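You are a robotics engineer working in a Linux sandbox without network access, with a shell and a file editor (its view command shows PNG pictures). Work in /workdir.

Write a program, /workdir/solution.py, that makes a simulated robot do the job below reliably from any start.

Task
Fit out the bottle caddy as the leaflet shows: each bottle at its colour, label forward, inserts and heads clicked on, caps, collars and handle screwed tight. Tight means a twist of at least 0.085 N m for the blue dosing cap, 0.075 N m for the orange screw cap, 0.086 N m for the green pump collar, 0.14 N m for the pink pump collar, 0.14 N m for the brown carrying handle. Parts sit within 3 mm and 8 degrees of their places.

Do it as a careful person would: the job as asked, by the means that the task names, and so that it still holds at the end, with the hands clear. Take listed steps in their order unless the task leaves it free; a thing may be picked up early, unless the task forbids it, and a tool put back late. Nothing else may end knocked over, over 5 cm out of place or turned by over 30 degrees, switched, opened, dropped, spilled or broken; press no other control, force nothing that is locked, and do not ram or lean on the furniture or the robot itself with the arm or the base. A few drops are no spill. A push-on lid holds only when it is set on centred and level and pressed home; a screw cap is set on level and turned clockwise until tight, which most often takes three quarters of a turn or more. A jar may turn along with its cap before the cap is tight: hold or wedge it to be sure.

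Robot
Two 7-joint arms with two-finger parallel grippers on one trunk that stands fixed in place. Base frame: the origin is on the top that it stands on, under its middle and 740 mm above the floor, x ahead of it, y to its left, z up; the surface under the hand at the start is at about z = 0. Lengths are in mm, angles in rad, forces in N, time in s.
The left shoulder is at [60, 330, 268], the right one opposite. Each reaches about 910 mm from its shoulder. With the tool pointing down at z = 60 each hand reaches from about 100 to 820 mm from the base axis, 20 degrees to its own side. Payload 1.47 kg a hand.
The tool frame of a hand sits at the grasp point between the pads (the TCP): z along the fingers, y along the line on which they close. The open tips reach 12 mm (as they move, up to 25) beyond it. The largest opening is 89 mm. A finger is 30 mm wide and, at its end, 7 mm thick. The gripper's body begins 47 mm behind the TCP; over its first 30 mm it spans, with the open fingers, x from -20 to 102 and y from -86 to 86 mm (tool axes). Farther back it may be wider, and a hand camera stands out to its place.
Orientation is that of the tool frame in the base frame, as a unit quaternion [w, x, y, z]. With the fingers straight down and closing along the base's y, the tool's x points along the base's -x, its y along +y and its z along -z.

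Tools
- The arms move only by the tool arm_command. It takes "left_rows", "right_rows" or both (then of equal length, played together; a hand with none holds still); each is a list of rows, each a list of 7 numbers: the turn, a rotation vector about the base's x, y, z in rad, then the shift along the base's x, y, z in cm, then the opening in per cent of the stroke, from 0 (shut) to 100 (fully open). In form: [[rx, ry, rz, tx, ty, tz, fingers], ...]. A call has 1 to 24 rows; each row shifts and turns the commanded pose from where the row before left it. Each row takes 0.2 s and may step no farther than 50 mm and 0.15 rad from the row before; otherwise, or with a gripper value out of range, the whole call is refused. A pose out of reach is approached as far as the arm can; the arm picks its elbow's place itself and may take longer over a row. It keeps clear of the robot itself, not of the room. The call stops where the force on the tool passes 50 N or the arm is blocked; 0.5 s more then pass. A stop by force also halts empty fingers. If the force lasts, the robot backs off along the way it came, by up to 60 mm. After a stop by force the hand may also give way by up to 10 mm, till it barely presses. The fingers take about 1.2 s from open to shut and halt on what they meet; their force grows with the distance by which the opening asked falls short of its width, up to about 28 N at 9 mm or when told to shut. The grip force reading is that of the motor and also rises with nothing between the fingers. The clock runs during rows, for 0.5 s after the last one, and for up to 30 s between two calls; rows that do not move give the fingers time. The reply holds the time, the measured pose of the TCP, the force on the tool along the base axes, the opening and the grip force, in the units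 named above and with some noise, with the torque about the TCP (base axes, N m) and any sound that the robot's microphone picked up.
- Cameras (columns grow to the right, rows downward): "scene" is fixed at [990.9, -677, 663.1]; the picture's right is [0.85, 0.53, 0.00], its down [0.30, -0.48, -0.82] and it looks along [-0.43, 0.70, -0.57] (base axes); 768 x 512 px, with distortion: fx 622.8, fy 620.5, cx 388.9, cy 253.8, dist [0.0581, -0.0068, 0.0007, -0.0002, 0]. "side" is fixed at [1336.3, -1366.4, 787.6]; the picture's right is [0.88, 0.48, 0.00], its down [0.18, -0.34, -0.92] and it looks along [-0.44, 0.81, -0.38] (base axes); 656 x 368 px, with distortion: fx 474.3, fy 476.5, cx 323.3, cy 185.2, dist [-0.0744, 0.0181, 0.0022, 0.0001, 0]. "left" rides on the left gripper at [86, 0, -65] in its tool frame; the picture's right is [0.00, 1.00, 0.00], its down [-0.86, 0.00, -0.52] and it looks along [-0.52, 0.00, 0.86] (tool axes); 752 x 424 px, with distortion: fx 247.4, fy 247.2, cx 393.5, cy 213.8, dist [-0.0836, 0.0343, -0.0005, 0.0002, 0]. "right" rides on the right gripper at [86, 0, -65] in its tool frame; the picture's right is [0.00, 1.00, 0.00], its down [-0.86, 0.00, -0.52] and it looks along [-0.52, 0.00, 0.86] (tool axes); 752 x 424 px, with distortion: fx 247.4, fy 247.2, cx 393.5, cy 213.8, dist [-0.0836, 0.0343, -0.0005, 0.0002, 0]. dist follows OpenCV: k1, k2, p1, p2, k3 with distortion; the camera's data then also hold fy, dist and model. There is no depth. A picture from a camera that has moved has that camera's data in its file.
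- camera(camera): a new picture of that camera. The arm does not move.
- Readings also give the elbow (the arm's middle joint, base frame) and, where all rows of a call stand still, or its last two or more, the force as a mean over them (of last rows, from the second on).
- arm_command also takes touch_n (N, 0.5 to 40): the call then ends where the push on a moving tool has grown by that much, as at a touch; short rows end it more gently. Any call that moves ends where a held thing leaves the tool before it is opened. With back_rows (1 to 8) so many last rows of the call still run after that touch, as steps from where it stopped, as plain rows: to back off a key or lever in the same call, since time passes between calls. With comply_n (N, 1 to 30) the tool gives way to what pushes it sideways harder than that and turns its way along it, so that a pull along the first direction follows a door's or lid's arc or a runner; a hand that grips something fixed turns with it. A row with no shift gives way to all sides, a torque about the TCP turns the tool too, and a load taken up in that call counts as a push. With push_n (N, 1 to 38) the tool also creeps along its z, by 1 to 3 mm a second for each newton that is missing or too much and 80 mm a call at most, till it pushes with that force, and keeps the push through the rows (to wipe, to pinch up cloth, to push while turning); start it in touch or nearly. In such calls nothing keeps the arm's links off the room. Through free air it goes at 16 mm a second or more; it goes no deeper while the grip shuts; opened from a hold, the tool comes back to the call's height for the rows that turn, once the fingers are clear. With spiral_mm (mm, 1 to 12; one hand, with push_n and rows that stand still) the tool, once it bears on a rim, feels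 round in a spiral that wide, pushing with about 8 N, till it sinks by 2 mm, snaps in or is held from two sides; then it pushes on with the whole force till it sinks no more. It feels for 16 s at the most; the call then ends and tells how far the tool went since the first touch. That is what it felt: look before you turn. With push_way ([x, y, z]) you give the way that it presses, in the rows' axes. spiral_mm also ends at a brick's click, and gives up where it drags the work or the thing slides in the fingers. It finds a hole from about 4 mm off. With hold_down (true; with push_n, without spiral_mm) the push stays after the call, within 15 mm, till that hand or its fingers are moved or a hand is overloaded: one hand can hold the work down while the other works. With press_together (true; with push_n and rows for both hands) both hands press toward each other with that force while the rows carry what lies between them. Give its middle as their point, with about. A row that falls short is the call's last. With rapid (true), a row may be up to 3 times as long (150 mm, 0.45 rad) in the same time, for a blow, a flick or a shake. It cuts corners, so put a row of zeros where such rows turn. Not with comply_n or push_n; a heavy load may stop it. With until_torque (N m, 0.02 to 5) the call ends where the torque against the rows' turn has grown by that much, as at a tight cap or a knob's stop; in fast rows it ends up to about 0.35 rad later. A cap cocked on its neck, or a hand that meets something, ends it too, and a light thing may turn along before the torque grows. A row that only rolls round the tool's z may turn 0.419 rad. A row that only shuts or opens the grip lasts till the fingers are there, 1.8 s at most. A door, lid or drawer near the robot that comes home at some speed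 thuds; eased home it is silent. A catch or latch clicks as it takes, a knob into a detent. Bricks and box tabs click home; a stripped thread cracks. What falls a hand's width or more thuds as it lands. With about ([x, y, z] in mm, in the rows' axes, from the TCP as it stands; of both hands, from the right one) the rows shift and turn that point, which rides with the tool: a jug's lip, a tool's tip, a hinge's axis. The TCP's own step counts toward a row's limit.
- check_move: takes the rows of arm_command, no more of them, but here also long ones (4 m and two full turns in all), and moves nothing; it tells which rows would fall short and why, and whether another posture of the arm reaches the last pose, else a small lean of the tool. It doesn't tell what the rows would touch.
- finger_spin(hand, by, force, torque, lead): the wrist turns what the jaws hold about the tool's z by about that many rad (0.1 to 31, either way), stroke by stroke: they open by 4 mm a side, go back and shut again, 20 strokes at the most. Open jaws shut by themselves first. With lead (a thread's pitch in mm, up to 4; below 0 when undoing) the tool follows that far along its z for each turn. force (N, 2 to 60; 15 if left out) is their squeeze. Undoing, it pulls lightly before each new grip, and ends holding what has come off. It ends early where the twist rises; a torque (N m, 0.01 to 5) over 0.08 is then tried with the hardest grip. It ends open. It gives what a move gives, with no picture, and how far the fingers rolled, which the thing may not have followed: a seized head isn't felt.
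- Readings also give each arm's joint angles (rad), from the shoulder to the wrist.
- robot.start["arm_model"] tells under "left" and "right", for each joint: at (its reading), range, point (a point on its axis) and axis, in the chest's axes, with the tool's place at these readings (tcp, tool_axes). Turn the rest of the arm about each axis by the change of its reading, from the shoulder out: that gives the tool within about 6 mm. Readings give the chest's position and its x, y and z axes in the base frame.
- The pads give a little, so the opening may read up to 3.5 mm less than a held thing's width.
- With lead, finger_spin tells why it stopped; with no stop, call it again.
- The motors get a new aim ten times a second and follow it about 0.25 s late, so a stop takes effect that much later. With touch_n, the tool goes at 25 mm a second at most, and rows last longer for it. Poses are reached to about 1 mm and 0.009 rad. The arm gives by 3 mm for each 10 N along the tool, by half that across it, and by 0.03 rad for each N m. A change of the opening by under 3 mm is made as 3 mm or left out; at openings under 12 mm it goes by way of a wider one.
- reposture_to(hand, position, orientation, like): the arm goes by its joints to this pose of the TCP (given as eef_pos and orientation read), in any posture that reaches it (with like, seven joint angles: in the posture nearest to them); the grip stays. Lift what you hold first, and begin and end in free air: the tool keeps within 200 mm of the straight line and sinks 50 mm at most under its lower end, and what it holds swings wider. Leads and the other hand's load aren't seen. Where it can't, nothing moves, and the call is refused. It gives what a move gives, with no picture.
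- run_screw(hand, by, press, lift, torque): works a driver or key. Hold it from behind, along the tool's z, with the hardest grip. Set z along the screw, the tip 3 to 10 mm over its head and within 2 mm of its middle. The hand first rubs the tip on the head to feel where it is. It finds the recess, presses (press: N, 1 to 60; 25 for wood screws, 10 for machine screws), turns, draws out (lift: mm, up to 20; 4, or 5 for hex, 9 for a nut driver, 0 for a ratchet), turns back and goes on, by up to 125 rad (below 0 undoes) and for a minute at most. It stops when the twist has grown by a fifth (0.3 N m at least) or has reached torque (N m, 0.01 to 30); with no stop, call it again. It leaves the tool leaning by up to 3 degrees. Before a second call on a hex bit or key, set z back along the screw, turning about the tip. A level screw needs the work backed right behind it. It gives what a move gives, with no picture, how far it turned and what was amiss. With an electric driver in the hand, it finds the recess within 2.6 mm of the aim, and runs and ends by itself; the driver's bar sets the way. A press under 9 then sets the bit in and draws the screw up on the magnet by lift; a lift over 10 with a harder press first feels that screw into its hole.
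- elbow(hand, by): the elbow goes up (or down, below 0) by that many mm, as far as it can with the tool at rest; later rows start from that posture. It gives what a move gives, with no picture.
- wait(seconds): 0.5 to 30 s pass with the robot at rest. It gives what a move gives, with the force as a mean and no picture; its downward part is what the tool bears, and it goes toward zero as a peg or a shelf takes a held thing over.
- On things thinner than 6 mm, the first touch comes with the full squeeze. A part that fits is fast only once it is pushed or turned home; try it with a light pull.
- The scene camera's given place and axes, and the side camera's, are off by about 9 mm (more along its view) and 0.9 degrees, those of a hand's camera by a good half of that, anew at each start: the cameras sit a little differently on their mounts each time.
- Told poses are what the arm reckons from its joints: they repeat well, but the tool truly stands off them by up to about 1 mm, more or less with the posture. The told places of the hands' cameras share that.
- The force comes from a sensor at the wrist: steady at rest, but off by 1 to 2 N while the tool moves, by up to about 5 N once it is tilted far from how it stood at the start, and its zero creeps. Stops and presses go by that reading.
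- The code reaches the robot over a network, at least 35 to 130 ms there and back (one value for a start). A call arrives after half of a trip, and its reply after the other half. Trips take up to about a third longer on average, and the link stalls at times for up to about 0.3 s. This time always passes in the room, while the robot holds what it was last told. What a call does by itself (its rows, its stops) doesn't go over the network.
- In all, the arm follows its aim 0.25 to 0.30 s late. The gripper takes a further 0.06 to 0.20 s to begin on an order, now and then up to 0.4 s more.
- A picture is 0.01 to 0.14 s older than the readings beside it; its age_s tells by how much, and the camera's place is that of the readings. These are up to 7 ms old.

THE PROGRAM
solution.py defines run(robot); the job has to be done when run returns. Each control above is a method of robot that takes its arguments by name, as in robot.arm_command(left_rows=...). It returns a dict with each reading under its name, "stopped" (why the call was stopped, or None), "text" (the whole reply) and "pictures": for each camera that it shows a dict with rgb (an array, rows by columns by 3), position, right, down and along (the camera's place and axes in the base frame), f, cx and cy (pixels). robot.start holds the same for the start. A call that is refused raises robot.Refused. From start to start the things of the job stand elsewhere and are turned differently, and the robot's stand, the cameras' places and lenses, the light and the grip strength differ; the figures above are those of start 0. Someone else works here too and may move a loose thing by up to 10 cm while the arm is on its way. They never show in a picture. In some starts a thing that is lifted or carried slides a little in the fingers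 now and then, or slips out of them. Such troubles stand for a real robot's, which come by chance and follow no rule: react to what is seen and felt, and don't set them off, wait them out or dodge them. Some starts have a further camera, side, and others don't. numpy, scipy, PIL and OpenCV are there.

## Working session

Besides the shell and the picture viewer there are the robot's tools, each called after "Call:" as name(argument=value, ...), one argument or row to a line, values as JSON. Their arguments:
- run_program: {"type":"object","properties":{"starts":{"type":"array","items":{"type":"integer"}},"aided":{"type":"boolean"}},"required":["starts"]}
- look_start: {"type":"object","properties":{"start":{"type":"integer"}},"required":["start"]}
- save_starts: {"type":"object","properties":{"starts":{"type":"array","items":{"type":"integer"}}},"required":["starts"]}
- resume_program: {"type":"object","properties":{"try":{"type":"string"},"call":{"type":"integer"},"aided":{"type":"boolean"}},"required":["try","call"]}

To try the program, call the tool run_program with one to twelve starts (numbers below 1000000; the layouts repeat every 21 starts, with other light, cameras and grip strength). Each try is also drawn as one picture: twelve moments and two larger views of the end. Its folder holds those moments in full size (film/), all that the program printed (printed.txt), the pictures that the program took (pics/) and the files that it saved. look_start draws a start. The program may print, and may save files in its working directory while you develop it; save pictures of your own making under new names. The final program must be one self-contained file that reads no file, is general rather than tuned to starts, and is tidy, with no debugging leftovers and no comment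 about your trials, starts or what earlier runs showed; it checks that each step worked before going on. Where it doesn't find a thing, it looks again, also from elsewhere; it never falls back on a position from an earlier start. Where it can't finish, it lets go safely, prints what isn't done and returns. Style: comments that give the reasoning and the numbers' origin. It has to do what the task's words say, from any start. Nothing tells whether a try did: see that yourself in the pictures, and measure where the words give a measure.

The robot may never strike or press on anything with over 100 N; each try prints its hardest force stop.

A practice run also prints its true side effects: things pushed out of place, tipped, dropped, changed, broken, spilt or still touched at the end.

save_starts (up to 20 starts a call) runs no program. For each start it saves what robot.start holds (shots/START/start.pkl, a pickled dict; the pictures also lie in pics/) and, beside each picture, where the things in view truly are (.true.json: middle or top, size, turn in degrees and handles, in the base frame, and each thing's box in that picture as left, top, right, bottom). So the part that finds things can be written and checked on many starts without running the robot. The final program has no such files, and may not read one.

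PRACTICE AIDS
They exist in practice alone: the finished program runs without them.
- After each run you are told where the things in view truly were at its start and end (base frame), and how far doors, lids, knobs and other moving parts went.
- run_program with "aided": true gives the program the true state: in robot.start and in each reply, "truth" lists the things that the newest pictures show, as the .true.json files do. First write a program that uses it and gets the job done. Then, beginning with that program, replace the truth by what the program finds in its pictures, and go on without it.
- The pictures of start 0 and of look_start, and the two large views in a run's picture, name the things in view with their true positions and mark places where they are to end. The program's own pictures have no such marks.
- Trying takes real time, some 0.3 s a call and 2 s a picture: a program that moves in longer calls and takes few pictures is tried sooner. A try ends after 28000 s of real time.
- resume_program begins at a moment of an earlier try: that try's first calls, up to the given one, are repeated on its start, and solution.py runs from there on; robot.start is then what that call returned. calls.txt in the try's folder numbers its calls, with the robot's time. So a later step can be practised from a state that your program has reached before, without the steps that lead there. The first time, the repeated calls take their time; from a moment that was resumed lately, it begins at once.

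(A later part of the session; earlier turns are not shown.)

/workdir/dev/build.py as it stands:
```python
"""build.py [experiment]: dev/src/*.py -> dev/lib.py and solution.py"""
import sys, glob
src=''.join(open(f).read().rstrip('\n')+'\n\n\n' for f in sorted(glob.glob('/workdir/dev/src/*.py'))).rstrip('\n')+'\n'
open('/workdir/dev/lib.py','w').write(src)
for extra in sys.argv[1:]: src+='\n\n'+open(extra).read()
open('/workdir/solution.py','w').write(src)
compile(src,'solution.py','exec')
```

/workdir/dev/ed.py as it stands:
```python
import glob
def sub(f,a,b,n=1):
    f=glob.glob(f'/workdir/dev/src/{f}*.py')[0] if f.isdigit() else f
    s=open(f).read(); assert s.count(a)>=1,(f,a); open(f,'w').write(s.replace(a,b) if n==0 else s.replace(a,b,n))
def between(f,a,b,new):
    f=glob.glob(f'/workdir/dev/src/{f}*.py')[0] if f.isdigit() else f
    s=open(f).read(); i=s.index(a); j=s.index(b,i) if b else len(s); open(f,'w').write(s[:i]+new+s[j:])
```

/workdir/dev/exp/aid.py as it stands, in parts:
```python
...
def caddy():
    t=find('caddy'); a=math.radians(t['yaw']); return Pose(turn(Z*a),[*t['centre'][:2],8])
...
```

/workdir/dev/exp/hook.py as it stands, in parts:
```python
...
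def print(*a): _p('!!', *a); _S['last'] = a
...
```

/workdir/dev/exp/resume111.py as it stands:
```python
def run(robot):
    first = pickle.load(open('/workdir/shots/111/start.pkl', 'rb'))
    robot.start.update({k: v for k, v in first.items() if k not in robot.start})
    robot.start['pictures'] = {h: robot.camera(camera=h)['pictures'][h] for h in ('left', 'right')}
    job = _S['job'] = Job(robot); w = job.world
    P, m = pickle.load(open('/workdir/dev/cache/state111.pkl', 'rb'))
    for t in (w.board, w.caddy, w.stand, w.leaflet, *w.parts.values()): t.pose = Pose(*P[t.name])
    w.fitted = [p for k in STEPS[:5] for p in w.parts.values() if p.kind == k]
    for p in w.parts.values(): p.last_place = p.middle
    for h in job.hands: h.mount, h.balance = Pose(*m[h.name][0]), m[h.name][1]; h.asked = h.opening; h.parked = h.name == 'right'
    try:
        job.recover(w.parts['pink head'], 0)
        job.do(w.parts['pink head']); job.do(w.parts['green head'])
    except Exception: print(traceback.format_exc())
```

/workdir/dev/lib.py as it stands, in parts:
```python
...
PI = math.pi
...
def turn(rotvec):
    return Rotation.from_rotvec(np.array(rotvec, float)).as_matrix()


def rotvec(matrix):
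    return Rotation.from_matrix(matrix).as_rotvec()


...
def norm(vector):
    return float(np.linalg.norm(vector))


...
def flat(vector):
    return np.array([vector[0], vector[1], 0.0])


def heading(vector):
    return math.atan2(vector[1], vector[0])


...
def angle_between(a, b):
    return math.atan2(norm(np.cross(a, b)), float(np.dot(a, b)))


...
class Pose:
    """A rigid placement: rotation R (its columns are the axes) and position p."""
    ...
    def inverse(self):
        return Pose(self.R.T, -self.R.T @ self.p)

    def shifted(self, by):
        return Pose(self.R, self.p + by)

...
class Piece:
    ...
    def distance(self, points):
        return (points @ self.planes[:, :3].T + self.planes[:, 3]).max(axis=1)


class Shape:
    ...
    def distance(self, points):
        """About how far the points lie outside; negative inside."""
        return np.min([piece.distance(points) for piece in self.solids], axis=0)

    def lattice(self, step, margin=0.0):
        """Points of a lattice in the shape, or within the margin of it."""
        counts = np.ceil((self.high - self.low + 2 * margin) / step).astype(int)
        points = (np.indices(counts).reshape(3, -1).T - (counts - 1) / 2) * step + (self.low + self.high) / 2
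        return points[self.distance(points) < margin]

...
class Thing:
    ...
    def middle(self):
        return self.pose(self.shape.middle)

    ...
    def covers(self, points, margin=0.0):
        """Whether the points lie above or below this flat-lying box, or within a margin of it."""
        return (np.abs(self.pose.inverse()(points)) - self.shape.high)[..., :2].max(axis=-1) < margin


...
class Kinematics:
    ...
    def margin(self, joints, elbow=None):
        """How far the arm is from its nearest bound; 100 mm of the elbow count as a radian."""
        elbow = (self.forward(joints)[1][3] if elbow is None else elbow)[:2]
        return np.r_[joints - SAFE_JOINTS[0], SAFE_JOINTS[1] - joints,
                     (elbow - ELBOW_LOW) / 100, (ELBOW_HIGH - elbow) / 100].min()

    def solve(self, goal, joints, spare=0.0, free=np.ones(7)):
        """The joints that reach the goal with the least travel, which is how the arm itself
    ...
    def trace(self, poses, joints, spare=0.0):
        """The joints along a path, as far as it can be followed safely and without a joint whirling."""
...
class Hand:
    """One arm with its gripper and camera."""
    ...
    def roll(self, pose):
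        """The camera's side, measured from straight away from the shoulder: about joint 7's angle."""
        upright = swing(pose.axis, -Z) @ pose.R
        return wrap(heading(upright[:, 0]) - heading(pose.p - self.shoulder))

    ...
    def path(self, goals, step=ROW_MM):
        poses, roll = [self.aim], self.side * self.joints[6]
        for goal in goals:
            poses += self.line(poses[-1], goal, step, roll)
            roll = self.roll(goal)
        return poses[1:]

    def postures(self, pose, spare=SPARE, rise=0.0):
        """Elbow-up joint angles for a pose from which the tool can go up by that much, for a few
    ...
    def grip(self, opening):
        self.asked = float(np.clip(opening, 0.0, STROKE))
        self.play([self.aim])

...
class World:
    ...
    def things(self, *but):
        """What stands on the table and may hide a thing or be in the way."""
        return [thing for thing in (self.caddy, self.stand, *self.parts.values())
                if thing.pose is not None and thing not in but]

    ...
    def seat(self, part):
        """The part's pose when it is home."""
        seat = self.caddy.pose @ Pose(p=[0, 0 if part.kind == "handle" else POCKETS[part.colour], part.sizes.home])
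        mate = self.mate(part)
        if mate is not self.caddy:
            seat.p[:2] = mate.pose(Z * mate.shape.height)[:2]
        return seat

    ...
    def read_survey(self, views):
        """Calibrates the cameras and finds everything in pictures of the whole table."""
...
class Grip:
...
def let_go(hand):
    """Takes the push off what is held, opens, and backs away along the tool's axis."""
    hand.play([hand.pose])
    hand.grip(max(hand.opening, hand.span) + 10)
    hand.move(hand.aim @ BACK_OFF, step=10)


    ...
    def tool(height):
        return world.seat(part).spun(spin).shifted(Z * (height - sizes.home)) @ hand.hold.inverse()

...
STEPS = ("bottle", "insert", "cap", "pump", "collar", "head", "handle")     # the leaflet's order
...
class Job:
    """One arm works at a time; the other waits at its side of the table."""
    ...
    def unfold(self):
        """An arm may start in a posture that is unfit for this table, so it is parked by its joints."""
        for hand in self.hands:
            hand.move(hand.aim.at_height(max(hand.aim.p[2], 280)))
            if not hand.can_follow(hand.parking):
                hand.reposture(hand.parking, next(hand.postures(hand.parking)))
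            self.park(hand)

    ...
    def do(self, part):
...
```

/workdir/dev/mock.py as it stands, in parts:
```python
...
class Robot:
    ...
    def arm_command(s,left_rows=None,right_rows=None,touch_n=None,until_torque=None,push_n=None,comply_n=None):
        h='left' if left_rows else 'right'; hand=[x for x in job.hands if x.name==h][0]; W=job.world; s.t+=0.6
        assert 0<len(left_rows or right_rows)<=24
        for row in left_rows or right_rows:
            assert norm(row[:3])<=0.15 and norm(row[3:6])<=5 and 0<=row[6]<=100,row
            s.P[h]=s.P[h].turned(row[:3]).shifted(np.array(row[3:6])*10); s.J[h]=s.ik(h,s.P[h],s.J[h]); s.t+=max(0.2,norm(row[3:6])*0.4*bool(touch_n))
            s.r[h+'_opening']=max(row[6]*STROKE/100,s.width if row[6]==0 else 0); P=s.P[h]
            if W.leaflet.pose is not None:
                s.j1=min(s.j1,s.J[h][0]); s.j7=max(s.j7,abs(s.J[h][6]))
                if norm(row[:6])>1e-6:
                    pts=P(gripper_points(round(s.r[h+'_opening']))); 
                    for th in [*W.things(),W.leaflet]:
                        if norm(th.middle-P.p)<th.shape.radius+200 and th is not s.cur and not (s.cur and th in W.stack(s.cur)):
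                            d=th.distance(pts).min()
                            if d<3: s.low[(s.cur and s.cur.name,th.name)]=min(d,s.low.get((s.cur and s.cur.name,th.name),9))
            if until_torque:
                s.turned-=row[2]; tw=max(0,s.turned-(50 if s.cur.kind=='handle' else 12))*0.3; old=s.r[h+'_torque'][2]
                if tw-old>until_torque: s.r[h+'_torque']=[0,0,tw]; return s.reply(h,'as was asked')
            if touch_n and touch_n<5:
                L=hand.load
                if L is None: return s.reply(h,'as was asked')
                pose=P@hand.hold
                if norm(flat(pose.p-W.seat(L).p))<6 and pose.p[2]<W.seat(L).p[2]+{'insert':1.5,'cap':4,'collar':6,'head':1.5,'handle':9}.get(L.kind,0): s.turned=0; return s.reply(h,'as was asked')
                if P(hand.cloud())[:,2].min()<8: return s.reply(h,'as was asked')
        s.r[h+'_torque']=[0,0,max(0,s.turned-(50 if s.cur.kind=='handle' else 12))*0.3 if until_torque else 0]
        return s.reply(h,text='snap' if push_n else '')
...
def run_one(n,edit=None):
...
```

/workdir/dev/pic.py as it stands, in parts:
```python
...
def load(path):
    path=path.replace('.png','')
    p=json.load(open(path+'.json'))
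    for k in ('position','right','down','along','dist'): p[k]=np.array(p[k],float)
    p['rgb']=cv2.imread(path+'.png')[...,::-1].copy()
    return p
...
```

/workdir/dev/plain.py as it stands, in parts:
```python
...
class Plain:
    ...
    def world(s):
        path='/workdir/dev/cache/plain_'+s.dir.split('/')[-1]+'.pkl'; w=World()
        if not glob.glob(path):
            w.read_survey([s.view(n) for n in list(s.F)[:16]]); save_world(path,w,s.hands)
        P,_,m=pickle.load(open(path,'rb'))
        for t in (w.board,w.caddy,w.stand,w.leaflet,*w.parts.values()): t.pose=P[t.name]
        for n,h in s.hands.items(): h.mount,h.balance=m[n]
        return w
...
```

```bash
cd /workdir/dev; sed -n 70,120p mock.py; cp cache/plain_036_start111.pkl cache/w111.pkl; V=1 timeout 300 python mock.py 111 2>&1 | tail -5
```

```text
        P=pickle.load(open(f'/workdir/dev/cache/w{n}.pkl','rb'))[0]
        for th in (self.board,self.caddy,self.stand,self.leaflet,*self.parts.values()): th.pose=P[th.name]
        T=truth(n)
        for nm,p in self.parts.items():
            tr=T[NAMES[nm]]
            if p.pose is None: print('missing',nm); self.fitted.append(p); p.pose=Pose(p=[400,-800,0]); continue
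            if 10<tr['tilt']<45:
                a=np.radians(tr['tilt']); p.pose=p.pose.turned(rotvec(swing(p.pose.axis,np.cos(a)*Z+np.sin(a)*unit(flat(p.pose.axis)))),p.middle)
        for p in self.parts.values():
            if p.pose is not None and p.kind not in('pump','handle'): p.refit([],[])
            if p.pose is not None:
                pts=p.pose(p.shape.corners); g=(pts[:,2]-8*self.board.covers(pts,0)).min()
                if g<4: p.pose=p.pose.shifted(-Z*g)
        if edit: edit(self)
    lib.World.read_survey=read
    lib.ATTEMPTS=2
    try: job.work()
    except Exception as e: print('FAIL',repr(e)); V and traceback.print_exc()
    print(n,'t%.0f cpu%.0f'%(rb.t,time.time()-t),*rb.n.values(),'j1 %.2f j7 %.2f'%(rb.j1,rb.j7),{k:round(v,1) for k,v in rb.low.items()} or '','; '.join(notes),flush=True)
V='-v' in sys.argv
if __name__=='__main__':
    for n in map(int,[a for a in sys.argv[1:] if a!='-v']): run_one(n)
111 t1413 cpu35 15 226 1075 j1 0.22 j7 2.75 {('pink head', 'stand'): np.float64(2.5)} pink pump t84 l tool27>57 w34 room20; brown handle t83 l tool42>41 w16 room15
```

```bash
cd /workdir/dev; cat > fuzz.py <<'EOF'
"""a part is dropped somewhere along its way: can it be planned from there?  fuzz.py first last"""
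import mock, io
from mock import *
def setup(seed):
    rng=np.random.default_rng(seed); n=int(rng.choice([k for k in range(21) if k!=18]))
    def edit(w):
        parts=sorted(w.parts.values(),key=lambda p:(STEPS.index(p.kind),rng.random())); k=int(rng.integers(len(parts))); p=parts[k]
        for q in parts[:k]: q.pose=w.seat(q); w.fitted.append(q)
        tilt=rng.choice({'bottle':[90,90,90,0],'cap':[0,90,90,180],'collar':[0,180,180,90],'head':[0,90,90,180],'insert':[0,70,70,120],'pump':[83],'handle':[86]}[p.kind])
        a,b=p.middle,w.seat(p).p; others=[*w.things(p),w.leaflet]
        while True:
            at=a+rng.random()*(b-a)+rng.normal(0,55,3)
            R=turn(Z*rng.uniform(0,2*PI))@turn(Y*np.radians(tilt))@turn(Z*(rng.integers(4)*PI/2 if p.kind=='bottle' else rng.uniform(-2,2)+PI))
            pose=Pose(R,flat(at)-flat(R@p.shape.middle)); pts=pose(p.shape.points); on=w.board.covers(pts,0)
            if 0<on.mean()<1 or not 200<at[0]<700 or abs(at[1])>500: continue
            pose=pose.shifted(Z*(8*on.all()-pts[:,2].min())); pts=pose(np.vstack([p.shape.points,p.shape.lattice(4)]))
            if min(o.distance(pts).min() for o in others)>0.5 and w.leaflet.pose.inverse()(pts)[:,0].min()>2: break
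        p.pose=pose; p.last_place=p.middle
        near=min(others,key=lambda o:o.distance(pts).min())
        info.update(part=p,text='%s t%d at %s %s, %.0f from %s, caddy %.0f'%(p.name,tilt,p.middle.round(),'board' if on.all() else 'table',near.distance(pts).min(),near.name,w.caddy.distance(pts).min()))
    return n,edit
info={}
def work(self):
    self.unfold(); self.world.read_survey(None); self.do(info['part'])
lib.Job.work=work
if __name__=='__main__':
    a=[int(x) for x in sys.argv[1:] if x!='-v']
    for seed in range(*a) if len(a)==2 else a:
        n,edit=setup(seed); out=io.StringIO()
        with contextlib.redirect_stdout(out): run_one(n,edit)
        out=out.getvalue(); print('BAD' if 'FAIL' in out else 'ok ',seed,info['text'],'|',out.replace('\n',' | ').replace('np.float64','')[:400],flush=True)
EOF
timeout 200 python fuzz.py 0 8 | cut -c1-260
```

```text
ok  0 pink pump t83 at [436. 204.  21.] board, 6 from caddy, caddy 6 | 17 t84 cpu3 2 14 64 j1 0.57 j7 2.48  pink pump t83 l tool27>56 w34 room10 | 
ok  1 blue cap t180 at [ 490. -295.   23.] board, 70 from caddy, caddy 70 | 9 t216 cpu11 5 36 172 j1 0.20 j7 2.75  blue cap t180 r tool49>35 w37 room20; blue cap t96 r tool55>35 w36 room14 | 
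ok  2 green bottle t0 at [ 481. -105.   58.] board, 1 from caddy, caddy 1 | 16 t76 cpu2 3 15 66 j1 0.50 j7 2.56   | 
ok  3 blue bottle t0 at [ 454. -274.   58.] board, 2 from green bottle, caddy 33 | 16 t76 cpu2 2 15 64 j1 0.56 j7 2.49   | 
ok  4 brown handle t86 at [557.  36.  24.] board, 20 from caddy, caddy 20 | 14 t374 cpu16 4 35 231 j1 0.22 j7 2.68  brown handle t86 l tool0>0 w16 room20; brown handle t86 l tool35>51 w16 room20 | 
ok  5 pink head t0 at [548. 331.  17.] board, 38 from green head, caddy 125 | 13 t74 cpu2 3 15 67 j1 0.34 j7 2.73   | 
ok  6 pink pump t83 at [537. 367.  21.] board, 14 from green head, caddy 163 | 8 t89 cpu2 3 14 67 j1 0.40 j7 2.79  pink pump t83 l tool27>56 w34 room14 | 
ok  7 pink pump t83 at [364. 347.  13.] table, 77 from stand, caddy 249 | 19 t87 cpu2 5 14 70 j1 0.28 j7 2.52  pink pump t83 l tool27>56 w34 room20 | 
```

```bash
cd /workdir/dev; python build.py exp/hook.py exp/resume111.py; nohup python fuzz.py 8 300 > /tmp/f1.txt 2>&1 &
```

```text
(no output)
```

Call:
resume_program(
  try="036_start111",
  call=911,
  aided=true,
)

```text
start 111: the program ran to its end; ended at 1455 s after 154 calls; force stops 0; side effects: none; picture: runs/038_start111/film.png
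truly, at the start (base frame, mm): wooden bottle caddy middle [425.0, -70.0, 33.0], turned 90.0 degrees; blue bottle middle [385.0, -314.0, 58.0], turned -47.0 degrees; green bottle middle [500.0, -285.0, 58.0], turned 90.0 degrees; orange bottle middle [472.0, -416.0, 58.0], turned -111.0 degrees; pink bottle middle [342.0, -233.0, 58.0], turned 175.0 degrees; thin spray pump middle [400.0, 145.0, 71.0], turned 90.0 degrees; thick foam pump middle [604.0, 230.0, 20.0], turned 3.0 degrees; pale blue pour spout middle [507.0, -232.0, 19.0], turned 91.0 degrees; blue dosing cap middle [567.0, -457.0, 24.0], turned -69.0 degrees; pale orange dropper plug middle [524.0, -62.0, 17.0], turned 51.0 degrees; orange screw cap middle [590.0, -212.0, 22.0], turned 90.0 degrees; green pump collar middle [602.0, 65.0, 17.0], turned -14.0 degrees; green spray head middle [559.0, 227.0, 17.0], turned -40.0 degrees; pink pump collar middle [476.0, 165.0, 17.0], turned 118.0 degrees; pink foam head middle [482.0, 225.0, 17.0], turned -5.0 degrees; brown carrying handle middle [636.0, 14.0, 18.0], turned 67.0 degrees
truly, at the end (base frame, mm): wooden bottle caddy middle [425.0, -69.0, 33.0], turned 90.0 degrees; blue bottle middle [425.0, -189.0, 66.0], turned 91.0 degrees; green bottle middle [425.0, -119.0, 66.0], turned 91.0 degrees; orange bottle middle [425.0, -19.0, 66.0], turned 90.0 degrees; pink bottle middle [426.0, 51.0, 66.0], turned 89.0 degrees; thin spray pump middle [425.0, -119.0, 83.0], turned 84.0 degrees; thick foam pump middle [426.0, 51.0, 83.0], turned -39.0 degrees; pale blue pour spout middle [425.0, -189.0, 119.0], turned 92.0 degrees; blue dosing cap middle [425.0, -189.0, 119.0], turned -31.0 degrees; pale orange dropper plug middle [425.0, -19.0, 117.0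], turned 68.0 degrees; orange screw cap middle [425.0, -19.0, 117.0], turned 127.0 degrees; green pump collar middle [425.0, -119.0, 112.0], turned -47.0 degrees; green spray head middle [426.0, -119.0, 139.0], turned 91.0 degrees; pink pump collar middle [426.0, 51.0, 112.0], turned 112.0 degrees; pink foam head middle [432.0, 51.0, 139.0], turned 91.0 degrees; brown carrying handle middle [637.0, 14.0, 18.0], turned 67.0 degrees
```

```bash
cd /workdir; grep -vE '^\.  ' runs/038_start111/log.txt | cut -c1-150 | head -70; grep -nE -A3 'follow_load left' runs/038_start111/log.txt | head -12 | cut -c1-170; grep -c . /tmp/f1.txt; grep BAD /tmp/f1.txt | cut -c1-300
```

```text
>  0 0s recover pink head
>  0 0s review
<  12 1293s refit_caddy True [425.0 -69.6 8.0] t0.0 y-0.0 err[0.0 -0.6 0.0] t0/0 y90/90 age0
## 12 1293s pink head cpu 3
>  12 1293s examine pink head
<  24 1307s search pink head board 0.74 [426.0 51.0 133.8] t21.4 y2.7 err[-0.6 0.2 0.4] t21/22 y95/95 age0
<  24 1307s best_plan pink head left lean 21>0 width 26 open 40 cpu 7
>  24 1307s pick pink head
<  33 1320s refit pink head 0.69 nv2 [426.7 51.2 134.6] t21.6 y1.9 err[-0.0 0.3 1.2] t22/22 y94/95 age0
<  38 1325s refit pink head 0.72 nv3 [426.6 50.8 134.4] t20.1 y2.2 err[-0.1 0.2 1.1] t20/22 y94/95 age0
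<  41 1327s follow_load left 0.46>0.48 d[-0.3 0.1 0.4] r[0.3 -3.1 -2.1] err[0.0 -0.5 0.2] t21/22 y94/95 age0
<  56 1343s refit_caddy True [425.0 -69.6 8.0] t0.0 y-0.1 err[0.1 -0.6 0.0] t0/0 y90/90 age0
<  56 1343s refit_bottle pink bottle 0.64 [424.3 50.7 16.0] t0.0 y0.0 err[-1.6 -0.3 0.1] t0/0 y90/89 age0
<  56 1343s refit pink head 0.66 nv3 [426.5 50.5 134.8] t2.0 y0.7 err[0.8 -0.7 0.3] t2/5 y91/91 age0
<  56 1343s look_over left pink head 2.4 4.8 lean 2.0 turn 0.8 err[0.8 -0.7 0.3] t2/5 y91/91 age0
>  60 1350s press left
<  77 1365s refit_caddy True [424.9 -69.6 8.0] t0.0 y0.0 err[-0.0 -0.6 0.0] t0/0 y90/90 age0
<  77 1365s refit_bottle pink bottle 0.64 [424.4 50.6 16.0] t0.0 y0.1 err[-1.5 -0.4 0.1] t0/0 y90/89 age0
<  77 1365s refit pink head 0.64 nv3 [426.5 50.1 130.2] t3.2 y0.9 err[0.1 -0.7 0.2] t3/0 y91/91 age0
<  77 1365s look_over left pink head 1.7 0.2 lean 3.2 turn 0.9 err[0.1 -0.7 0.2] t3/0 y91/91 age0
## 77 1365s green head cpu 10
>  77 1365s examine green head
<  93 1386s search green head board 0.63 [559.9 227.7 7.7] t0.9 y-128.8 err[-0.0 -0.4 -0.7] t1/0 y-39/-40 age0
<  93 1386s best_plan green head left lean 1>0 width 16 open 30 cpu 13
>  93 1386s pick green head
<  102 1401s refit green head 0.72 nv2 [559.6 227.5 7.5] t0.0 y-130.1 err[-0.4 -0.7 -0.9] t0/0 y-40/-40 age0
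<  107 1405s refit green head 0.66 nv3 [559.6 227.4 7.4] t0.0 y-130.7 err[-0.4 -0.8 -1.0] t0/0 y-41/-40 age0
<  110 1408s follow_load left 0.25>0.17 d[-0.0 0.1 0.0] r[0.1 0.0 0.2] err[-0.3 -0.7 -0.9] t0/0 y-40/-40 age0
>  110 1408s place left
<  118 1419s follow_load left 0.63>0.59 d[0.0 0.1 -0.5] r[-0.3 -0.4 -0.1] err[-0.7 0.4 -1.0] t0/0 y90/91 age0
<  118 1419s refit_caddy True [424.8 -69.5 8.0] t0.0 y0.0 err[-0.1 -0.5 0.0] t0/0 y90/90 age0
<  118 1419s refit_bottle green bottle 0.59 [425.0 -119.8 16.0] t0.0 y-1.6 err[0.2 -0.8 0.1] t0/0 y88/91 age0
<  123 1423s follow_load left 0.64>0.66 d[0.1 0.1 -0.2] r[-0.3 -0.3 -0.0] err[-0.1 -0.5 -0.7] t0/0 y90/90 age0
<  123 1423s refit_caddy True [424.9 -69.5 8.0] t0.0 y0.0 err[-0.1 -0.5 0.0] t0/0 y90/90 age0
<  123 1423s refit_bottle green bottle 0.58 [425.0 -119.8 16.0] t0.0 y-2.4 err[0.1 -0.8 0.1] t0/0 y88/91 age0
>  125 1428s press left
<  152 1455s refit_caddy True [424.5 -69.4 8.0] t0.0 y-0.0 err[-0.4 -0.4 0.0] t0/0 y90/90 age0
<  152 1455s refit_bottle green bottle 0.67 [424.1 -119.1 16.0] t0.0 y-0.6 err[-0.8 -0.1 0.1] t0/0 y89/91 age0
<  152 1455s refit green head 0.71 nv3 [424.8 -119.8 130.9] t2.0 y2.6 err[0.0 -0.9 0.6] t2/0 y93/91 age0
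<  152 1455s look_over left green head 1.2 0.9 lean 2.0 turn 2.7 err[0.0 -0.9 0.6] t2/0 y93/91 age0
52:<  41 1327s follow_load left 0.46>0.48 d[-0.3 0.1 0.4] r[0.3 -3.1 -2.1] err[0.0 -0.5 0.2] t21/22 y94/95 age0
53-.  42 1331s l arm 12  [427.8 51.8 162.8] F [-0.7 0.8 0.5] Tz0.020 o26.0 j1 0.57 j7 0.18 
54-.  43 1332s l arm 1  [427.6 50.9 162.5] F [-0.8 0.6 2.7] Tz0.010 o26.0 j1 0.57 j7 0.13 
55-.  44 1332s l arm 1  [427.4 50.9 162.4] F [-0.6 0.8 1.1] Tz0.010 o26.0 j1 0.57 j7 0.13 
--
138:<  110 1408s follow_load left 0.25>0.17 d[-0.0 0.1 0.0] r[0.1 0.0 0.2] err[-0.3 -0.7 -0.9] t0/0 y-40/-40 age0
139->  110 1408s place left
140-.  111 1409s l arm 2  [559.8 227.2 55.8] F [-0.6 0.8 0.8] Tz0.000 o16.0 j1 0.86 j7 0.23 
141-.  112 1414s l arm 24  [513.8 -89.5 137.7] F [-0.3 0.8 0.9] Tz0.010 o16.0 j1 0.73 j7 -2.14 
--
148:<  118 1419s follow_load left 0.63>0.59 d[0.0 0.1 -0.5] r[-0.3 -0.4 -0.1] err[-0.7 0.4 -1.0] t0/0 y90/91 age0
149-<  118 1419s refit_caddy True [424.8 -69.5 8.0] t0.0 y0.0 err[-0.1 -0.5 0.0] t0/0 y90/90 age0
292
BAD 10 brown handle t86 at [507.  72.  24.] board, 2 from caddy, caddy 2 | brown handle: no way was found to grip the brown handle | brown handle: no way was found to grip the brown handle | FAIL Trouble('the brown handle could not be fitted') | 15 t56 cpu11 3 12 45 j1 0.32 j7 2.54   | 
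BAD 11 pink bottle t90 at [ 406. -268.   30.] board, 5 from caddy, caddy 5 | pink bottle: the pink bottle did not come to rest where it can be gripped | pink bottle: the pink bottle did not come to rest where it can be gripped | FAIL Trouble('the pink bottle could not be fitted') | 2 t410 cpu36 2 92
BAD 16 pink pump t83 at [450. 196.  21.] board, 15 from stand, caddy 57 | pink pump: no way was found to grip the pink pump | pink pump: no way was found to grip the pink pump | FAIL Trouble('the pink pump could not be fitted') | 10 t98 cpu11 2 22 83 j1 0.52 j7 2.59   | 
BAD 24 orange insert t70 at [472. -63.  20.] board, 3 from caddy, caddy 3 | orange insert: no way was found to grip the orange insert | orange insert: no way was found to grip the orange insert | FAIL Trouble('the orange insert could not be fitted') | 7 t57 cpu5 2 12 43 j1 0.34 j7 2.51   | 
BAD 26 blue cap t0 at [482. -80.  23.] board, 4 from caddy, caddy 4 | blue cap: no way was found to grip the blue cap | blue cap: no way was found to grip the blue cap | FAIL Trouble('the blue cap could not be fitted') | 17 t25 cpu12 3 4 20 j1 0.50 j7 2.34   | 
BAD 61 orange insert t70 at [439. -80.  20.] board, 27 from caddy, caddy 27 | orange insert: no way was found to grip the orange insert | orange insert: no way was found to grip the orange insert | FAIL Trouble('the orange insert could not be fitted') | 8 t55 cpu6 3 12 45 j1 0.51 j7 2.61   | 
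BAD 66 green head t180 at [472. 207.  17.] board, 33 from stand, caddy 113 | green head: the green head did not come to rest where it can be gripped | green head: the green head did not come to rest where it can be gripped | FAIL Trouble('the green head could not be fitted') | 19 t396 cpu37 10 92 37
BAD 70 orange insert t70 at [481.  23.  20.] board, 7 from brown handle, caddy 16 | orange insert: no way was found to grip the orange insert | orange insert: no way was found to grip the orange insert | FAIL Trouble('the orange insert could not be fitted') | 12 t107 cpu11 4 22 88 j1 0.24 j7 2.61  b
BAD 74 green head t180 at [375. -76.  17.] board, 2 from caddy, caddy 2 | green head: no way was found to grip the green head | green head: no way was found to grip the green head | FAIL Trouble('the green head could not be fitted') | 3 t52 cpu7 2 12 42 j1 0.57 j7 2.46   | 
BAD 83 orange insert t120 at [543. -84.  19.] board, 35 from brown handle, caddy 70 | orange insert: the orange insert did not come to rest where it can be gripped | orange insert: the orange insert did not come to rest where it can be gripped | FAIL Trouble('the orange insert could not be fitted') 
BAD 103 orange insert t120 at [526. -23.  19.] board, 49 from brown handle, caddy 53 | orange insert: the orange insert did not come to rest where it can be gripped | orange insert: the orange insert did not come to rest where it can be gripped | FAIL Trouble('the orange insert could not be fitted')
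BAD 117 green head t90 at [470.  27.  16.] board, 1 from caddy, caddy 1 | green head: no way was found to grip the green head | green head: no way was found to grip the green head | FAIL Trouble('the green head could not be fitted') | 2 t58 cpu8 2 12 44 j1 0.23 j7 2.56   | 
BAD 127 blue bottle t90 at [ 284. -238.   22.] table, 8 from leaflet, caddy 77 | blue bottle: no way was found to grip the blue bottle | blue bottle: no way was found to grip the blue bottle | FAIL Trouble('the blue bottle could not be fitted') | 10 t101 cpu11 6 22 91 j1 0.25 j7 2.52   | 
BAD 135 green pump t83 at [454.  44.  17.] board, 20 from brown handle, caddy 21 | green pump: no way was found to grip the green pump | green pump: no way was found to grip the green pump | FAIL Trouble('the green pump could not be fitted') | 9 t106 cpu9 5 22 89 j1 0.20 j7 2.58  brown handle t88 r 
BAD 144 pink collar t180 at [460. 108.  17.] board, 4 from caddy, caddy 4 | pink collar: no way was found to grip the pink collar | pink collar: no way was found to grip the pink collar | FAIL Trouble('the pink collar could not be fitted') | 6 t52 cpu6 3 12 44 j1 0.47 j7 2.47   | 
BAD 147 brown handle t86 at [428. -78.  24.] board, 2 from caddy, caddy 2 | brown handle: no way was found to grip the brown handle | brown handle: no way was found to grip the brown handle | FAIL Trouble('the brown handle could not be fitted') | 1 t54 cpu9 1 12 41 j1 0.50 j7 2.46   | 
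BAD 155 orange insert t120 at [507.  37.  19.] board, 12 from pink collar, caddy 36 | orange insert: the orange insert did not come to rest where it can be gripped | orange insert: the orange insert did not come to rest where it can be gripped | FAIL Trouble('the orange insert could not be fitted') 
BAD 159 pink head t90 at [497. 157.  21.] board, 24 from caddy, caddy 24 | pink head: no way was found to grip the pink head | pink head: no way was found to grip the pink head | FAIL Trouble('the pink head could not be fitted') | 17 t53 cpu10 3 12 44 j1 0.51 j7 2.63   | 
BAD 162 blue bottle t90 at [ 273. -332.   22.] table, 48 from leaflet, caddy 93 | blue bottle: the right arm has no safe posture for a move | blue bottle: the right arm has no safe posture for a move | FAIL Trouble('the blue bottle could not be fitted') | 10 t67 cpu7 5 16 61 j1 0.26 j7 2.60  blue bo
BAD 180 green pump t83 at [448. 320.  17.] board, 6 from stand, caddy 70 | green pump: the green pump did not come to rest where it can be gripped | green pump: the green pump did not come to rest where it can be gripped | FAIL Trouble('the green pump could not be fitted') | 4 t396 cpu31 13 92 384 j
BAD 187 pink bottle t90 at [520. -96.  30.] board, 8 from orange cap, caddy 16 | pink bottle: the right arm has no safe posture for a move | FAIL AttributeError("'NoneType' object has no attribute 'R'") | 11 t97 cpu8 5 19 85 j1 0.29 j7 2.65  pink bottle t90 r tool0>0 w44 room14; pink bottle t90 r to
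BAD 209 orange insert t120 at [ 552. -128.   19.] board, 64 from orange cap, caddy 81 | orange insert: the orange insert did not come to rest where it can be gripped | orange insert: the orange insert did not come to rest where it can be gripped | FAIL Trouble('the orange insert could not be fitted'
BAD 235 blue cap t90 at [367. -64.  26.] board, 5 from caddy, caddy 5 | blue cap: no way was found to grip the blue cap | blue cap: no way was found to grip the blue cap | FAIL Trouble('the blue cap could not be fitted') | 13 t55 cpu12 1 12 42 j1 0.57 j7 2.47   | 
BAD 236 pink head t90 at [438. 134.  21.] board, 2 from stand, caddy 32 | pink head: no way was found to grip the pink head | pink head: no way was found to grip the pink head | FAIL Trouble('the pink head could not be fitted') | 10 t55 cpu10 2 12 43 j1 0.38 j7 2.54   | 
BAD 239 blue bottle t90 at [ 377. -386.   30.] board, 23 from orange bottle, caddy 114 | blue bottle: the right arm has no safe posture for a move | blue bottle: the right arm has no safe posture for a move | FAIL Trouble('the blue bottle could not be fitted') | 16 t50 cpu5 6 9 45 j1 0.10 j7 2.67  b
BAD 258 orange insert t70 at [ 482. -144.   20.] board, 10 from caddy, caddy 10 | orange insert: no way was found to grip the orange insert | orange insert: no way was found to grip the orange insert | FAIL Trouble('the orange insert could not be fitted') | 10 t55 cpu6 2 12 43 j1 0.50 j7 2.61   | 
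BAD 260 pink head t90 at [497.  75.  21.] board, 17 from caddy, caddy 17 | pink head: no way was found to grip the pink head | pink head: no way was found to grip the pink head | FAIL Trouble('the pink head could not be fitted') | 19 t101 cpu18 4 22 87 j1 0.29 j7 2.61  brown handle t91 l tool0>0 w22
BAD 261 orange insert t120 at [609. -78.  19.] board, 14 from brown handle, caddy 87 | orange insert: the orange insert did not come to rest where it can be gripped | orange insert: the orange insert did not come to rest where it can be gripped | FAIL Trouble('the orange insert could not be fitted')
BAD 265 orange insert t70 at [ 366. -189.   20.] board, 12 from caddy, caddy 12 | orange insert: no way was found to grip the orange insert | orange insert: no way was found to grip the orange insert | FAIL Trouble('the orange insert could not be fitted') | 14 t56 cpu7 3 12 45 j1 0.25 j7 2.51   | 
BAD 267 green pump t83 at [372.  61.  17.] board, 2 from stand, caddy 11 | green pump: no way was found to grip the green pump | green pump: no way was found to grip the green pump | FAIL Trouble('the green pump could not be fitted') | 11 t53 cpu6 2 12 43 j1 0.57 j7 2.49   | 
BAD 269 orange insert t120 at [ 545. -229.   19.] board, 28 from orange cap, caddy 72 | orange insert: the orange insert did not come to rest where it can be gripped | orange insert: the orange insert did not come to rest where it can be gripped | FAIL Trouble('the orange insert could not be fitted'
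BAD 294 pink pump t83 at [ 454. -142.   21.] board, 13 from caddy, caddy 13 | pink pump: no way was found to grip the pink pump | pink pump: no way was found to grip the pink pump | FAIL Trouble('the pink pump could not be fitted') | 2 t54 cpu7 1 12 41 j1 0.53 j7 2.54   | 
```

```bash
cd /workdir/dev; cat > /tmp/t.py <<'EOF'
import sys; sys.path.insert(0,'/workdir/dev')
import mock, fuzz
from mock import *
mock.V=True
for seed in map(int,sys.argv[1:]):
    n,edit=fuzz.setup(seed); run_one(n,edit); print(seed,fuzz.info['text'])
EOF
python /tmp/t.py 187 162 239 2>&1 | cut -c1-420 | grep -v '\^\^' | grep -v '~~'; grep -E "^BAD (11|66|83|180) " /tmp/f1.txt | cut -c1-10 >/dev/null; python /tmp/t.py 11 66 83 180 2>&1 | grep -E '^[0-9]+ ' | cut -c1-330
```

```text
Traceback (most recent call last):
  File "/workdir/dev/mock.py", line 86, in run_one
    try: job.work()
  File "/workdir/dev/fuzz.py", line 24, in work
    self.unfold(); self.world.read_survey(None); self.do(info['part'])
  File "/workdir/dev/lib.py", line 2234, in do
    self.recover(part, attempt - 1)
  File "/workdir/dev/lib.py", line 2225, in recover
    self.put_aside(hand)
  File "/workdir/dev/lib.py", line 2206, in put_aside
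    hand.feel(end, 3, 2)
  File "/workdir/dev/lib.py", line 1223, in feel
    return self.play(self.path([goal], step), touch_n=force)
  File "/workdir/dev/lib.py", line 1190, in play
    reply = self.link.call("arm_command", **options,
  File "/workdir/dev/lib.py", line 943, in call
    reply = getattr(self.robot, name)(**arguments)
  File "/workdir/dev/mock.py", line 45, in arm_command
    pose=P@hand.hold
  File "/workdir/dev/lib.py", line 92, in __matmul__
    return Pose(self.R @ other.R, self.R @ other.p + self.p)
AttributeError: 'NoneType' object has no attribute 'R'
pink bottle: the right arm has no safe posture for a move
FAIL AttributeError("'NoneType' object has no attribute 'R'")
11 t97 cpu8 5 19 85 j1 0.29 j7 2.65  pink bottle t90 r tool0>0 w44 room14; pink bottle t90 r tool42>48 w44 room20
Traceback (most recent call last):
  File "/workdir/dev/mock.py", line 86, in run_one
    try: job.work()
  File "/workdir/dev/fuzz.py", line 24, in work
    self.unfold(); self.world.read_survey(None); self.do(info['part'])
  File "/workdir/dev/lib.py", line 2238, in do
    raise Trouble(f"the {part.name} could not be fitted")
lib.Trouble: the blue bottle could not be fitted
187 pink bottle t90 at [520. -96.  30.] board, 8 from orange cap, caddy 16
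blue bottle: the right arm has no safe posture for a move
blue bottle: the right arm has no safe posture for a move
FAIL Trouble('the blue bottle could not be fitted')
10 t67 cpu6 5 16 61 j1 0.26 j7 2.60  blue bottle t90 r tool35>55 w44 room20; blue bottle t90 r tool35>55 w44 room20
Traceback (most recent call last):
  File "/workdir/dev/mock.py", line 86, in run_one
    try: job.work()
  File "/workdir/dev/fuzz.py", line 24, in work
    self.unfold(); self.world.read_survey(None); self.do(info['part'])
  File "/workdir/dev/lib.py", line 2238, in do
    raise Trouble(f"the {part.name} could not be fitted")
lib.Trouble: the blue bottle could not be fitted
162 blue bottle t90 at [ 273. -332.   22.] table, 48 from leaflet, caddy 93
blue bottle: the right arm has no safe posture for a move
blue bottle: the right arm has no safe posture for a move
FAIL Trouble('the blue bottle could not be fitted')
16 t50 cpu5 6 9 45 j1 0.10 j7 2.67  blue bottle t90 r tool55>35 w44 room20
239 blue bottle t90 at [ 377. -386.   30.] board, 23 from orange bottle, caddy 114
2 t410 cpu33 2 92 363 j1 0.40 j7 2.52  green bottle t0 r tool0>0 w44 room20; green bottle t0 r tool0>0 w44 room20; green bottle t0 r tool0>0 w44 room20; green bottle t0 r tool0>0 w44 room20; green bottle t0 r tool0>0 w44 room20; green bottle t0 r tool0>0 w44 room20; green bottle t0 r tool0>0 w44 room20; green bottle t0 r tool0>0
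11 pink bottle t90 at [ 406. -268.   30.] board, 5 from caddy, caddy 5
19 t396 cpu37 10 92 378 j1 0.22 j7 2.66  green head t180 l tool35>31 w16 room20; green head t114 l tool0>0 w16 room20; green head t114 l tool0>0 w16 room20; green head t114 l tool0>0 w16 room20; green head t114 l tool0>0 w16 room20; green head t114 l tool0>0 w16 room20; green head t114 l tool0>0 w16 room20; green head t114 l too
66 green head t180 at [472. 207.  17.] board, 33 from stand, caddy 113
14 t427 cpu28 12 92 384 j1 0.21 j7 2.75  orange insert t120 r tool0>0 w25 room14; orange insert t120 r tool0>0 w25 room20; orange insert t120 r tool0>0 w25 room20; orange insert t120 r tool0>0 w25 room20; orange insert t120 r tool0>0 w25 room20; orange insert t120 r tool0>0 w25 room20; orange insert t120 r tool0>0 w25 room20; or
83 orange insert t120 at [543. -84.  19.] board, 35 from brown handle, caddy 70
4 t396 cpu28 13 92 384 j1 0.30 j7 2.53  pink head t0 l tool20>20 w25 room6; pink head t0 l tool0>0 w26 room20; pink head t0 l tool0>0 w26 room20; pink head t0 l tool0>0 w26 room20; pink head t0 l tool0>0 w26 room20; pink head t0 l tool0>0 w26 room20; pink head t0 l tool0>0 w26 room20; pink head t0 l tool0>0 w26 room20
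180 green pump t83 at [448. 320.  17.] board, 6 from stand, caddy 70
```

```bash
cd /workdir/dev; python - <<'EOF'
import sys; sys.path.insert(0,'/workdir/dev')
from ed import sub
sub('/workdir/dev/mock.py','if L is None: return s.reply','if L is None or hand.hold is None: return s.reply')
EOF
cat > /tmp/t.py <<'EOF'
import sys; sys.path.insert(0,'/workdir/dev')
import mock, fuzz
from mock import *
ot=lib.Hand.travel; osw=lib.Hand.swing_to
def d(h,P): return '%s lean %.0f toward %.0f roll %.2f'%(P.p.round(),np.degrees(angle_between(P.axis,-Z)),np.degrees(heading(P.axis)),h.roll(P))
def tr(h,goal,terrain,*onward):
    j=h.joints; a=h.aim; log.clear()
    try: return ot(h,goal,terrain,*onward)
    except Trouble:
        print(' FAILED in',[f.name for f in traceback.extract_stack()[-4:-1]],'from',d(h,a),j,'to',d(h,goal),'load',h.load and h.load.name); print('\n'.join(log[:5]))
        route=h.route(goal,terrain); poses=h.path([*route[1:],*onward]); track=h.arm.trace(poses,h.joints); print('  track',len(track),len(poses),track[-1] if track else None,'next',h.arm.solve(poses[min(len(track),len(poses)-1)],track[-1] if track else h.joints,-9))
        raise
log=[]
def sw(h,route,onward,terrain,postures,skip):
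    j=h.joints; osw(h,route,onward,terrain,postures,skip); log.append('  swing %d postures %s moved %s -> %s m%.2f'%(skip,len(postures),norm(j-h.joints)>1e-6,h.joints,h.arm.margin(h.joints))+(' P0 %s'%postures[0] if postures else ''))
lib.Hand.travel=tr; lib.Hand.swing_to=sw
for seed in map(int,sys.argv[1:]):
    n,edit=fuzz.setup(seed); run_one(n,edit); print(seed,fuzz.info['text'])
EOF
python /tmp/t.py 187 162 239 2>&1 | cut -c1-260
```

```text
 FAILED in ['free_up', 'shift', 'set_down'] from [ 570. -269.   40.] lean 42 toward 30 roll 0.41 [ 0.44  0.37 -0.34  2.3   2.11  0.42 -2.38] to [ 416. -361.   59.] lean 48 toward -120 roll 1.13 load pink bottle
  swing 0 postures 4 moved False -> [ 0.44  0.31 -0.33  2.32  2.04  0.38 -2.31] m0.24 P0 [ 0.6   0.41 -0.36  2.19 -0.47  1.23 -0.51]
  swing 1 postures 4 moved False -> [ 0.44  0.31 -0.33  2.32  2.04  0.38 -2.31] m0.24 P0 [ 0.6   0.41 -0.36  2.19 -0.47  1.23 -0.51]
  swing 2 postures 4 moved False -> [ 0.44  0.31 -0.33  2.32  2.04  0.38 -2.31] m0.24 P0 [ 0.6   0.41 -0.36  2.19 -0.47  1.23 -0.51]
  swing 3 postures 4 moved False -> [ 0.44  0.31 -0.33  2.32  2.04  0.38 -2.31] m0.24 P0 [ 0.6   0.41 -0.36  2.19 -0.47  1.23 -0.51]
  swing 4 postures 4 moved False -> [ 0.44  0.31 -0.33  2.32  2.04  0.38 -2.31] m0.24 P0 [ 0.6   0.41 -0.36  2.19 -0.47  1.23 -0.51]
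  track 1 13 [ 0.46  0.24 -0.3   2.35  1.75  0.23 -2.06] next [ 0.49  0.2  -0.3   2.43  1.29  0.14 -1.66]
pink bottle: the right arm has no safe posture for a move
pink bottle: the pink bottle was not found
FAIL Trouble('the pink bottle could not be fitted')
11 t182 cpu9 7 39 156 j1 0.22 j7 2.65  pink bottle t90 r tool0>0 w44 room14; pink bottle t90 r tool42>48 w44 room20
187 pink bottle t90 at [520. -96.  30.] board, 8 from orange cap, caddy 16
 FAILED in ['pick2', 'pick', 'look_over_tool'] from [ 306. -253.   85.] lean 0 toward 4 roll -1.93 [ 0.62 -0.52 -0.38  2.95 -0.29  0.7   2.14] to [ 271. -371.   53.] lean 35 toward 87 roll -1.44 load None
  swing 0 postures 1 moved False -> [ 0.62 -0.52 -0.38  2.95 -0.29  0.7   2.14] m0.15 P0 [ 1.5   0.38 -2.09  2.86  0.92  1.15  0.26]
  swing 1 postures 1 moved False -> [ 0.62 -0.52 -0.38  2.95 -0.29  0.7   2.14] m0.15 P0 [ 1.5   0.38 -2.09  2.86  0.92  1.15  0.26]
  swing 2 postures 1 moved False -> [ 0.62 -0.52 -0.38  2.95 -0.29  0.7   2.14] m0.15 P0 [ 1.5   0.38 -2.09  2.86  0.92  1.15  0.26]
  swing 3 postures 2 moved False -> [ 0.62 -0.52 -0.38  2.95 -0.29  0.7   2.14] m0.15 P0 [ 0.4  -0.49 -1.19  2.93  0.06  0.78  0.93]
  swing 4 postures 2 moved False -> [ 0.62 -0.52 -0.38  2.95 -0.29  0.7   2.14] m0.15 P0 [ 0.4  -0.49 -1.19  2.93  0.06  0.78  0.93]
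  track 3 6 [ 0.42 -0.77 -0.87  3.01 -0.28  0.79  1.56] next [ 0.37 -0.79 -1.03  2.97 -0.27  0.87  1.38]
blue bottle: the right arm has no safe posture for a move
 FAILED in ['pick2', 'pick', 'look_over_tool'] from [ 306. -253.   85.] lean 0 toward 55 roll -1.93 [ 0.62 -0.52 -0.39  2.95 -0.3   0.7   2.14] to [ 271. -371.   53.] lean 35 toward 87 roll -1.44 load None
  swing 0 postures 1 moved False -> [ 0.62 -0.52 -0.39  2.95 -0.3   0.7   2.14] m0.15 P0 [ 1.5   0.38 -2.09  2.86  0.92  1.15  0.26]
  swing 1 postures 1 moved False -> [ 0.62 -0.52 -0.39  2.95 -0.3   0.7   2.14] m0.15 P0 [ 1.5   0.38 -2.09  2.86  0.92  1.15  0.26]
  swing 2 postures 1 moved False -> [ 0.62 -0.52 -0.39  2.95 -0.3   0.7   2.14] m0.15 P0 [ 1.5   0.38 -2.09  2.86  0.92  1.15  0.26]
  swing 3 postures 2 moved False -> [ 0.62 -0.52 -0.39  2.95 -0.3   0.7   2.14] m0.15 P0 [ 0.4  -0.49 -1.19  2.93  0.06  0.78  0.93]
  swing 4 postures 2 moved False -> [ 0.62 -0.52 -0.39  2.95 -0.3   0.7   2.14] m0.15 P0 [ 0.4  -0.49 -1.19  2.93  0.06  0.78  0.93]
  track 3 6 [ 0.42 -0.77 -0.87  3.01 -0.29  0.79  1.56] next [ 0.38 -0.79 -1.04  2.97 -0.27  0.87  1.39]
blue bottle: the right arm has no safe posture for a move
FAIL Trouble('the blue bottle could not be fitted')
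10 t67 cpu6 5 16 61 j1 0.26 j7 2.60  blue bottle t90 r tool35>55 w44 room20; blue bottle t90 r tool35>55 w44 room20
162 blue bottle t90 at [ 273. -332.   22.] table, 48 from leaflet, caddy 93
 FAILED in ['free_up', 'shift', 'set_down'] from [ 366. -403.   39.] lean 55 toward 56 roll 1.22 [ 1.08 -0.53 -1.92  2.73  0.77  0.64 -2.53] to [ 506. -191.   79.] lean 35 toward -60 roll 1.79 load blue bottle
  swing 0 postures 5 moved False -> [ 0.97 -0.45 -1.79  2.74  0.81  0.72 -2.51] m0.36 P0 [ 0.6   0.27 -0.08  2.23 -0.84  0.84 -0.93]
  swing 1 postures 5 moved False -> [ 0.97 -0.45 -1.79  2.74  0.81  0.72 -2.51] m0.36 P0 [ 0.6   0.27 -0.08  2.23 -0.84  0.84 -0.93]
  swing 2 postures 5 moved False -> [ 0.97 -0.45 -1.79  2.74  0.81  0.72 -2.51] m0.36 P0 [ 0.6   0.27 -0.08  2.23 -0.84  0.84 -0.93]
  swing 3 postures 5 moved False -> [ 0.97 -0.45 -1.79  2.74  0.81  0.72 -2.51] m0.36 P0 [ 0.6   0.27 -0.08  2.23 -0.84  0.84 -0.93]
  swing 4 postures 5 moved False -> [ 0.97 -0.45 -1.79  2.74  0.81  0.72 -2.51] m0.36 P0 [ 0.6   0.27 -0.08  2.23 -0.84  0.84 -0.93]
  track 0 20 None next [ 0.57 -0.33 -1.34  2.76  0.88  0.83 -2.48]
blue bottle: the right arm has no safe posture for a move
 FAILED in ['do', 'recover', 'put_aside'] from [ 366. -403.   59.] lean 55 toward 56 roll 1.22 [ 0.97 -0.45 -1.79  2.74  0.81  0.72 -2.51] to [ 416. -401.   36.] lean 55 toward 56 roll 1.18 load blue bottle
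  swing 0 postures 3 moved False -> [ 0.1  -0.62 -0.89  2.73  0.58  1.01 -2.01] m-0.10 P0 [ 0.6   0.89 -1.29  2.54  1.67  1.78 -2.83]
  swing 1 postures 3 moved False -> [ 0.1  -0.62 -0.89  2.73  0.58  1.01 -2.01] m-0.10 P0 [ 0.6   0.89 -1.29  2.54  1.67  1.78 -2.83]
  swing 2 postures 3 moved False -> [ 0.1  -0.62 -0.89  2.73  0.58  1.01 -2.01] m-0.10 P0 [ 0.6   0.89 -1.29  2.54  1.67  1.78 -2.83]
  swing 3 postures 3 moved False -> [ 0.1  -0.62 -0.89  2.73  0.58  1.01 -2.01] m-0.10 P0 [ 0.6   0.89 -1.29  2.54  1.67  1.78 -2.83]
  swing 4 postures 3 moved False -> [ 0.1  -0.62 -0.89  2.73  0.58  1.01 -2.01] m-0.10 P0 [ 0.6   0.89 -1.29  2.54  1.67  1.78 -2.83]
  track 9 11 [ 0.71  0.   -1.39  2.61  1.16  1.1  -2.54] next [ 0.59  0.46 -1.29  2.57  1.43  1.45 -2.74]
blue bottle: the right arm has no safe posture for a move
FAIL Trouble('the blue bottle could not be fitted')
16 t50 cpu5 6 9 45 j1 0.10 j7 2.67  blue bottle t90 r tool55>35 w44 room20
239 blue bottle t90 at [ 377. -386.   30.] board, 23 from orange bottle, caddy 114
```

```bash
cd /workdir/dev; cat > /tmp/e.py <<'EOF'
import sys; sys.path.insert(0,'/workdir/dev')
from ed import sub, between
sub('26','''        self.clicked = False        # whether it has been heard to snap home
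''','''        self.clicked = False        # whether it has been heard to snap home
        self.tried = []             # the tool's axes in the grips tried since it was last set down as planned
''')
sub('45','''            worth, opening = max(options)
''','''            worth, opening = max(options)
            worth -= 5 * sum(norm(rotvec(tool.R @ R.T)) < 0.3 for R in part.tried)     # it may fail the same way
''')
sub('50','''    tool = part.pose @ grip.tool
    upright =''','''    tool = part.pose @ grip.tool
    part.tried.append(tool.R)
    upright =''')
sub('50','''    let_go(hand)
    if part.pose.tilt < 0.75:''','''    let_go(hand)
    part.tried.clear()
    if part.pose.tilt < 0.75:''')
EOF
python /tmp/e.py; python build.py; sed -i 's/lib.ATTEMPTS=2/lib.ATTEMPTS=int(__import__("os").environ.get("A",2))/' mock.py; (A=5 python fuzz.py 162 163 | cut -c1-330) & A=5 python fuzz.py 239 240 | cut -c1-330; wait; timeout 300 python mock.py 3 13 | cut -c1-100;  python build.py exp/hook.py
```

```text
BAD 239 blue bottle t90 at [ 377. -386.   30.] board, 23 from orange bottle, caddy 114 | blue bottle: the right arm has no safe posture for a move | blue bottle: the right arm has no safe posture for a move | blue bottle: the right arm has no safe posture for a move | blue bottle: the right arm has no safe posture for a move | b
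BAD 162 blue bottle t90 at [ 273. -332.   22.] table, 48 from leaflet, caddy 93 | blue bottle: the right arm has no safe posture for a move | blue bottle: the right arm has no safe posture for a move | blue bottle: the right arm has no safe posture for a move | blue bottle: the right arm has no safe posture for a move | blue bot
3 t1620 cpu48 17 270 1254 j1 0.21 j7 2.75  blue bottle t90 l tool15>15 w44 room14; blue bottle t90 r
13 t1680 cpu52 23 280 1314 j1 0.17 j7 2.74  orange bottle t90 r tool0>0 w44 room20; orange bottle t9
```

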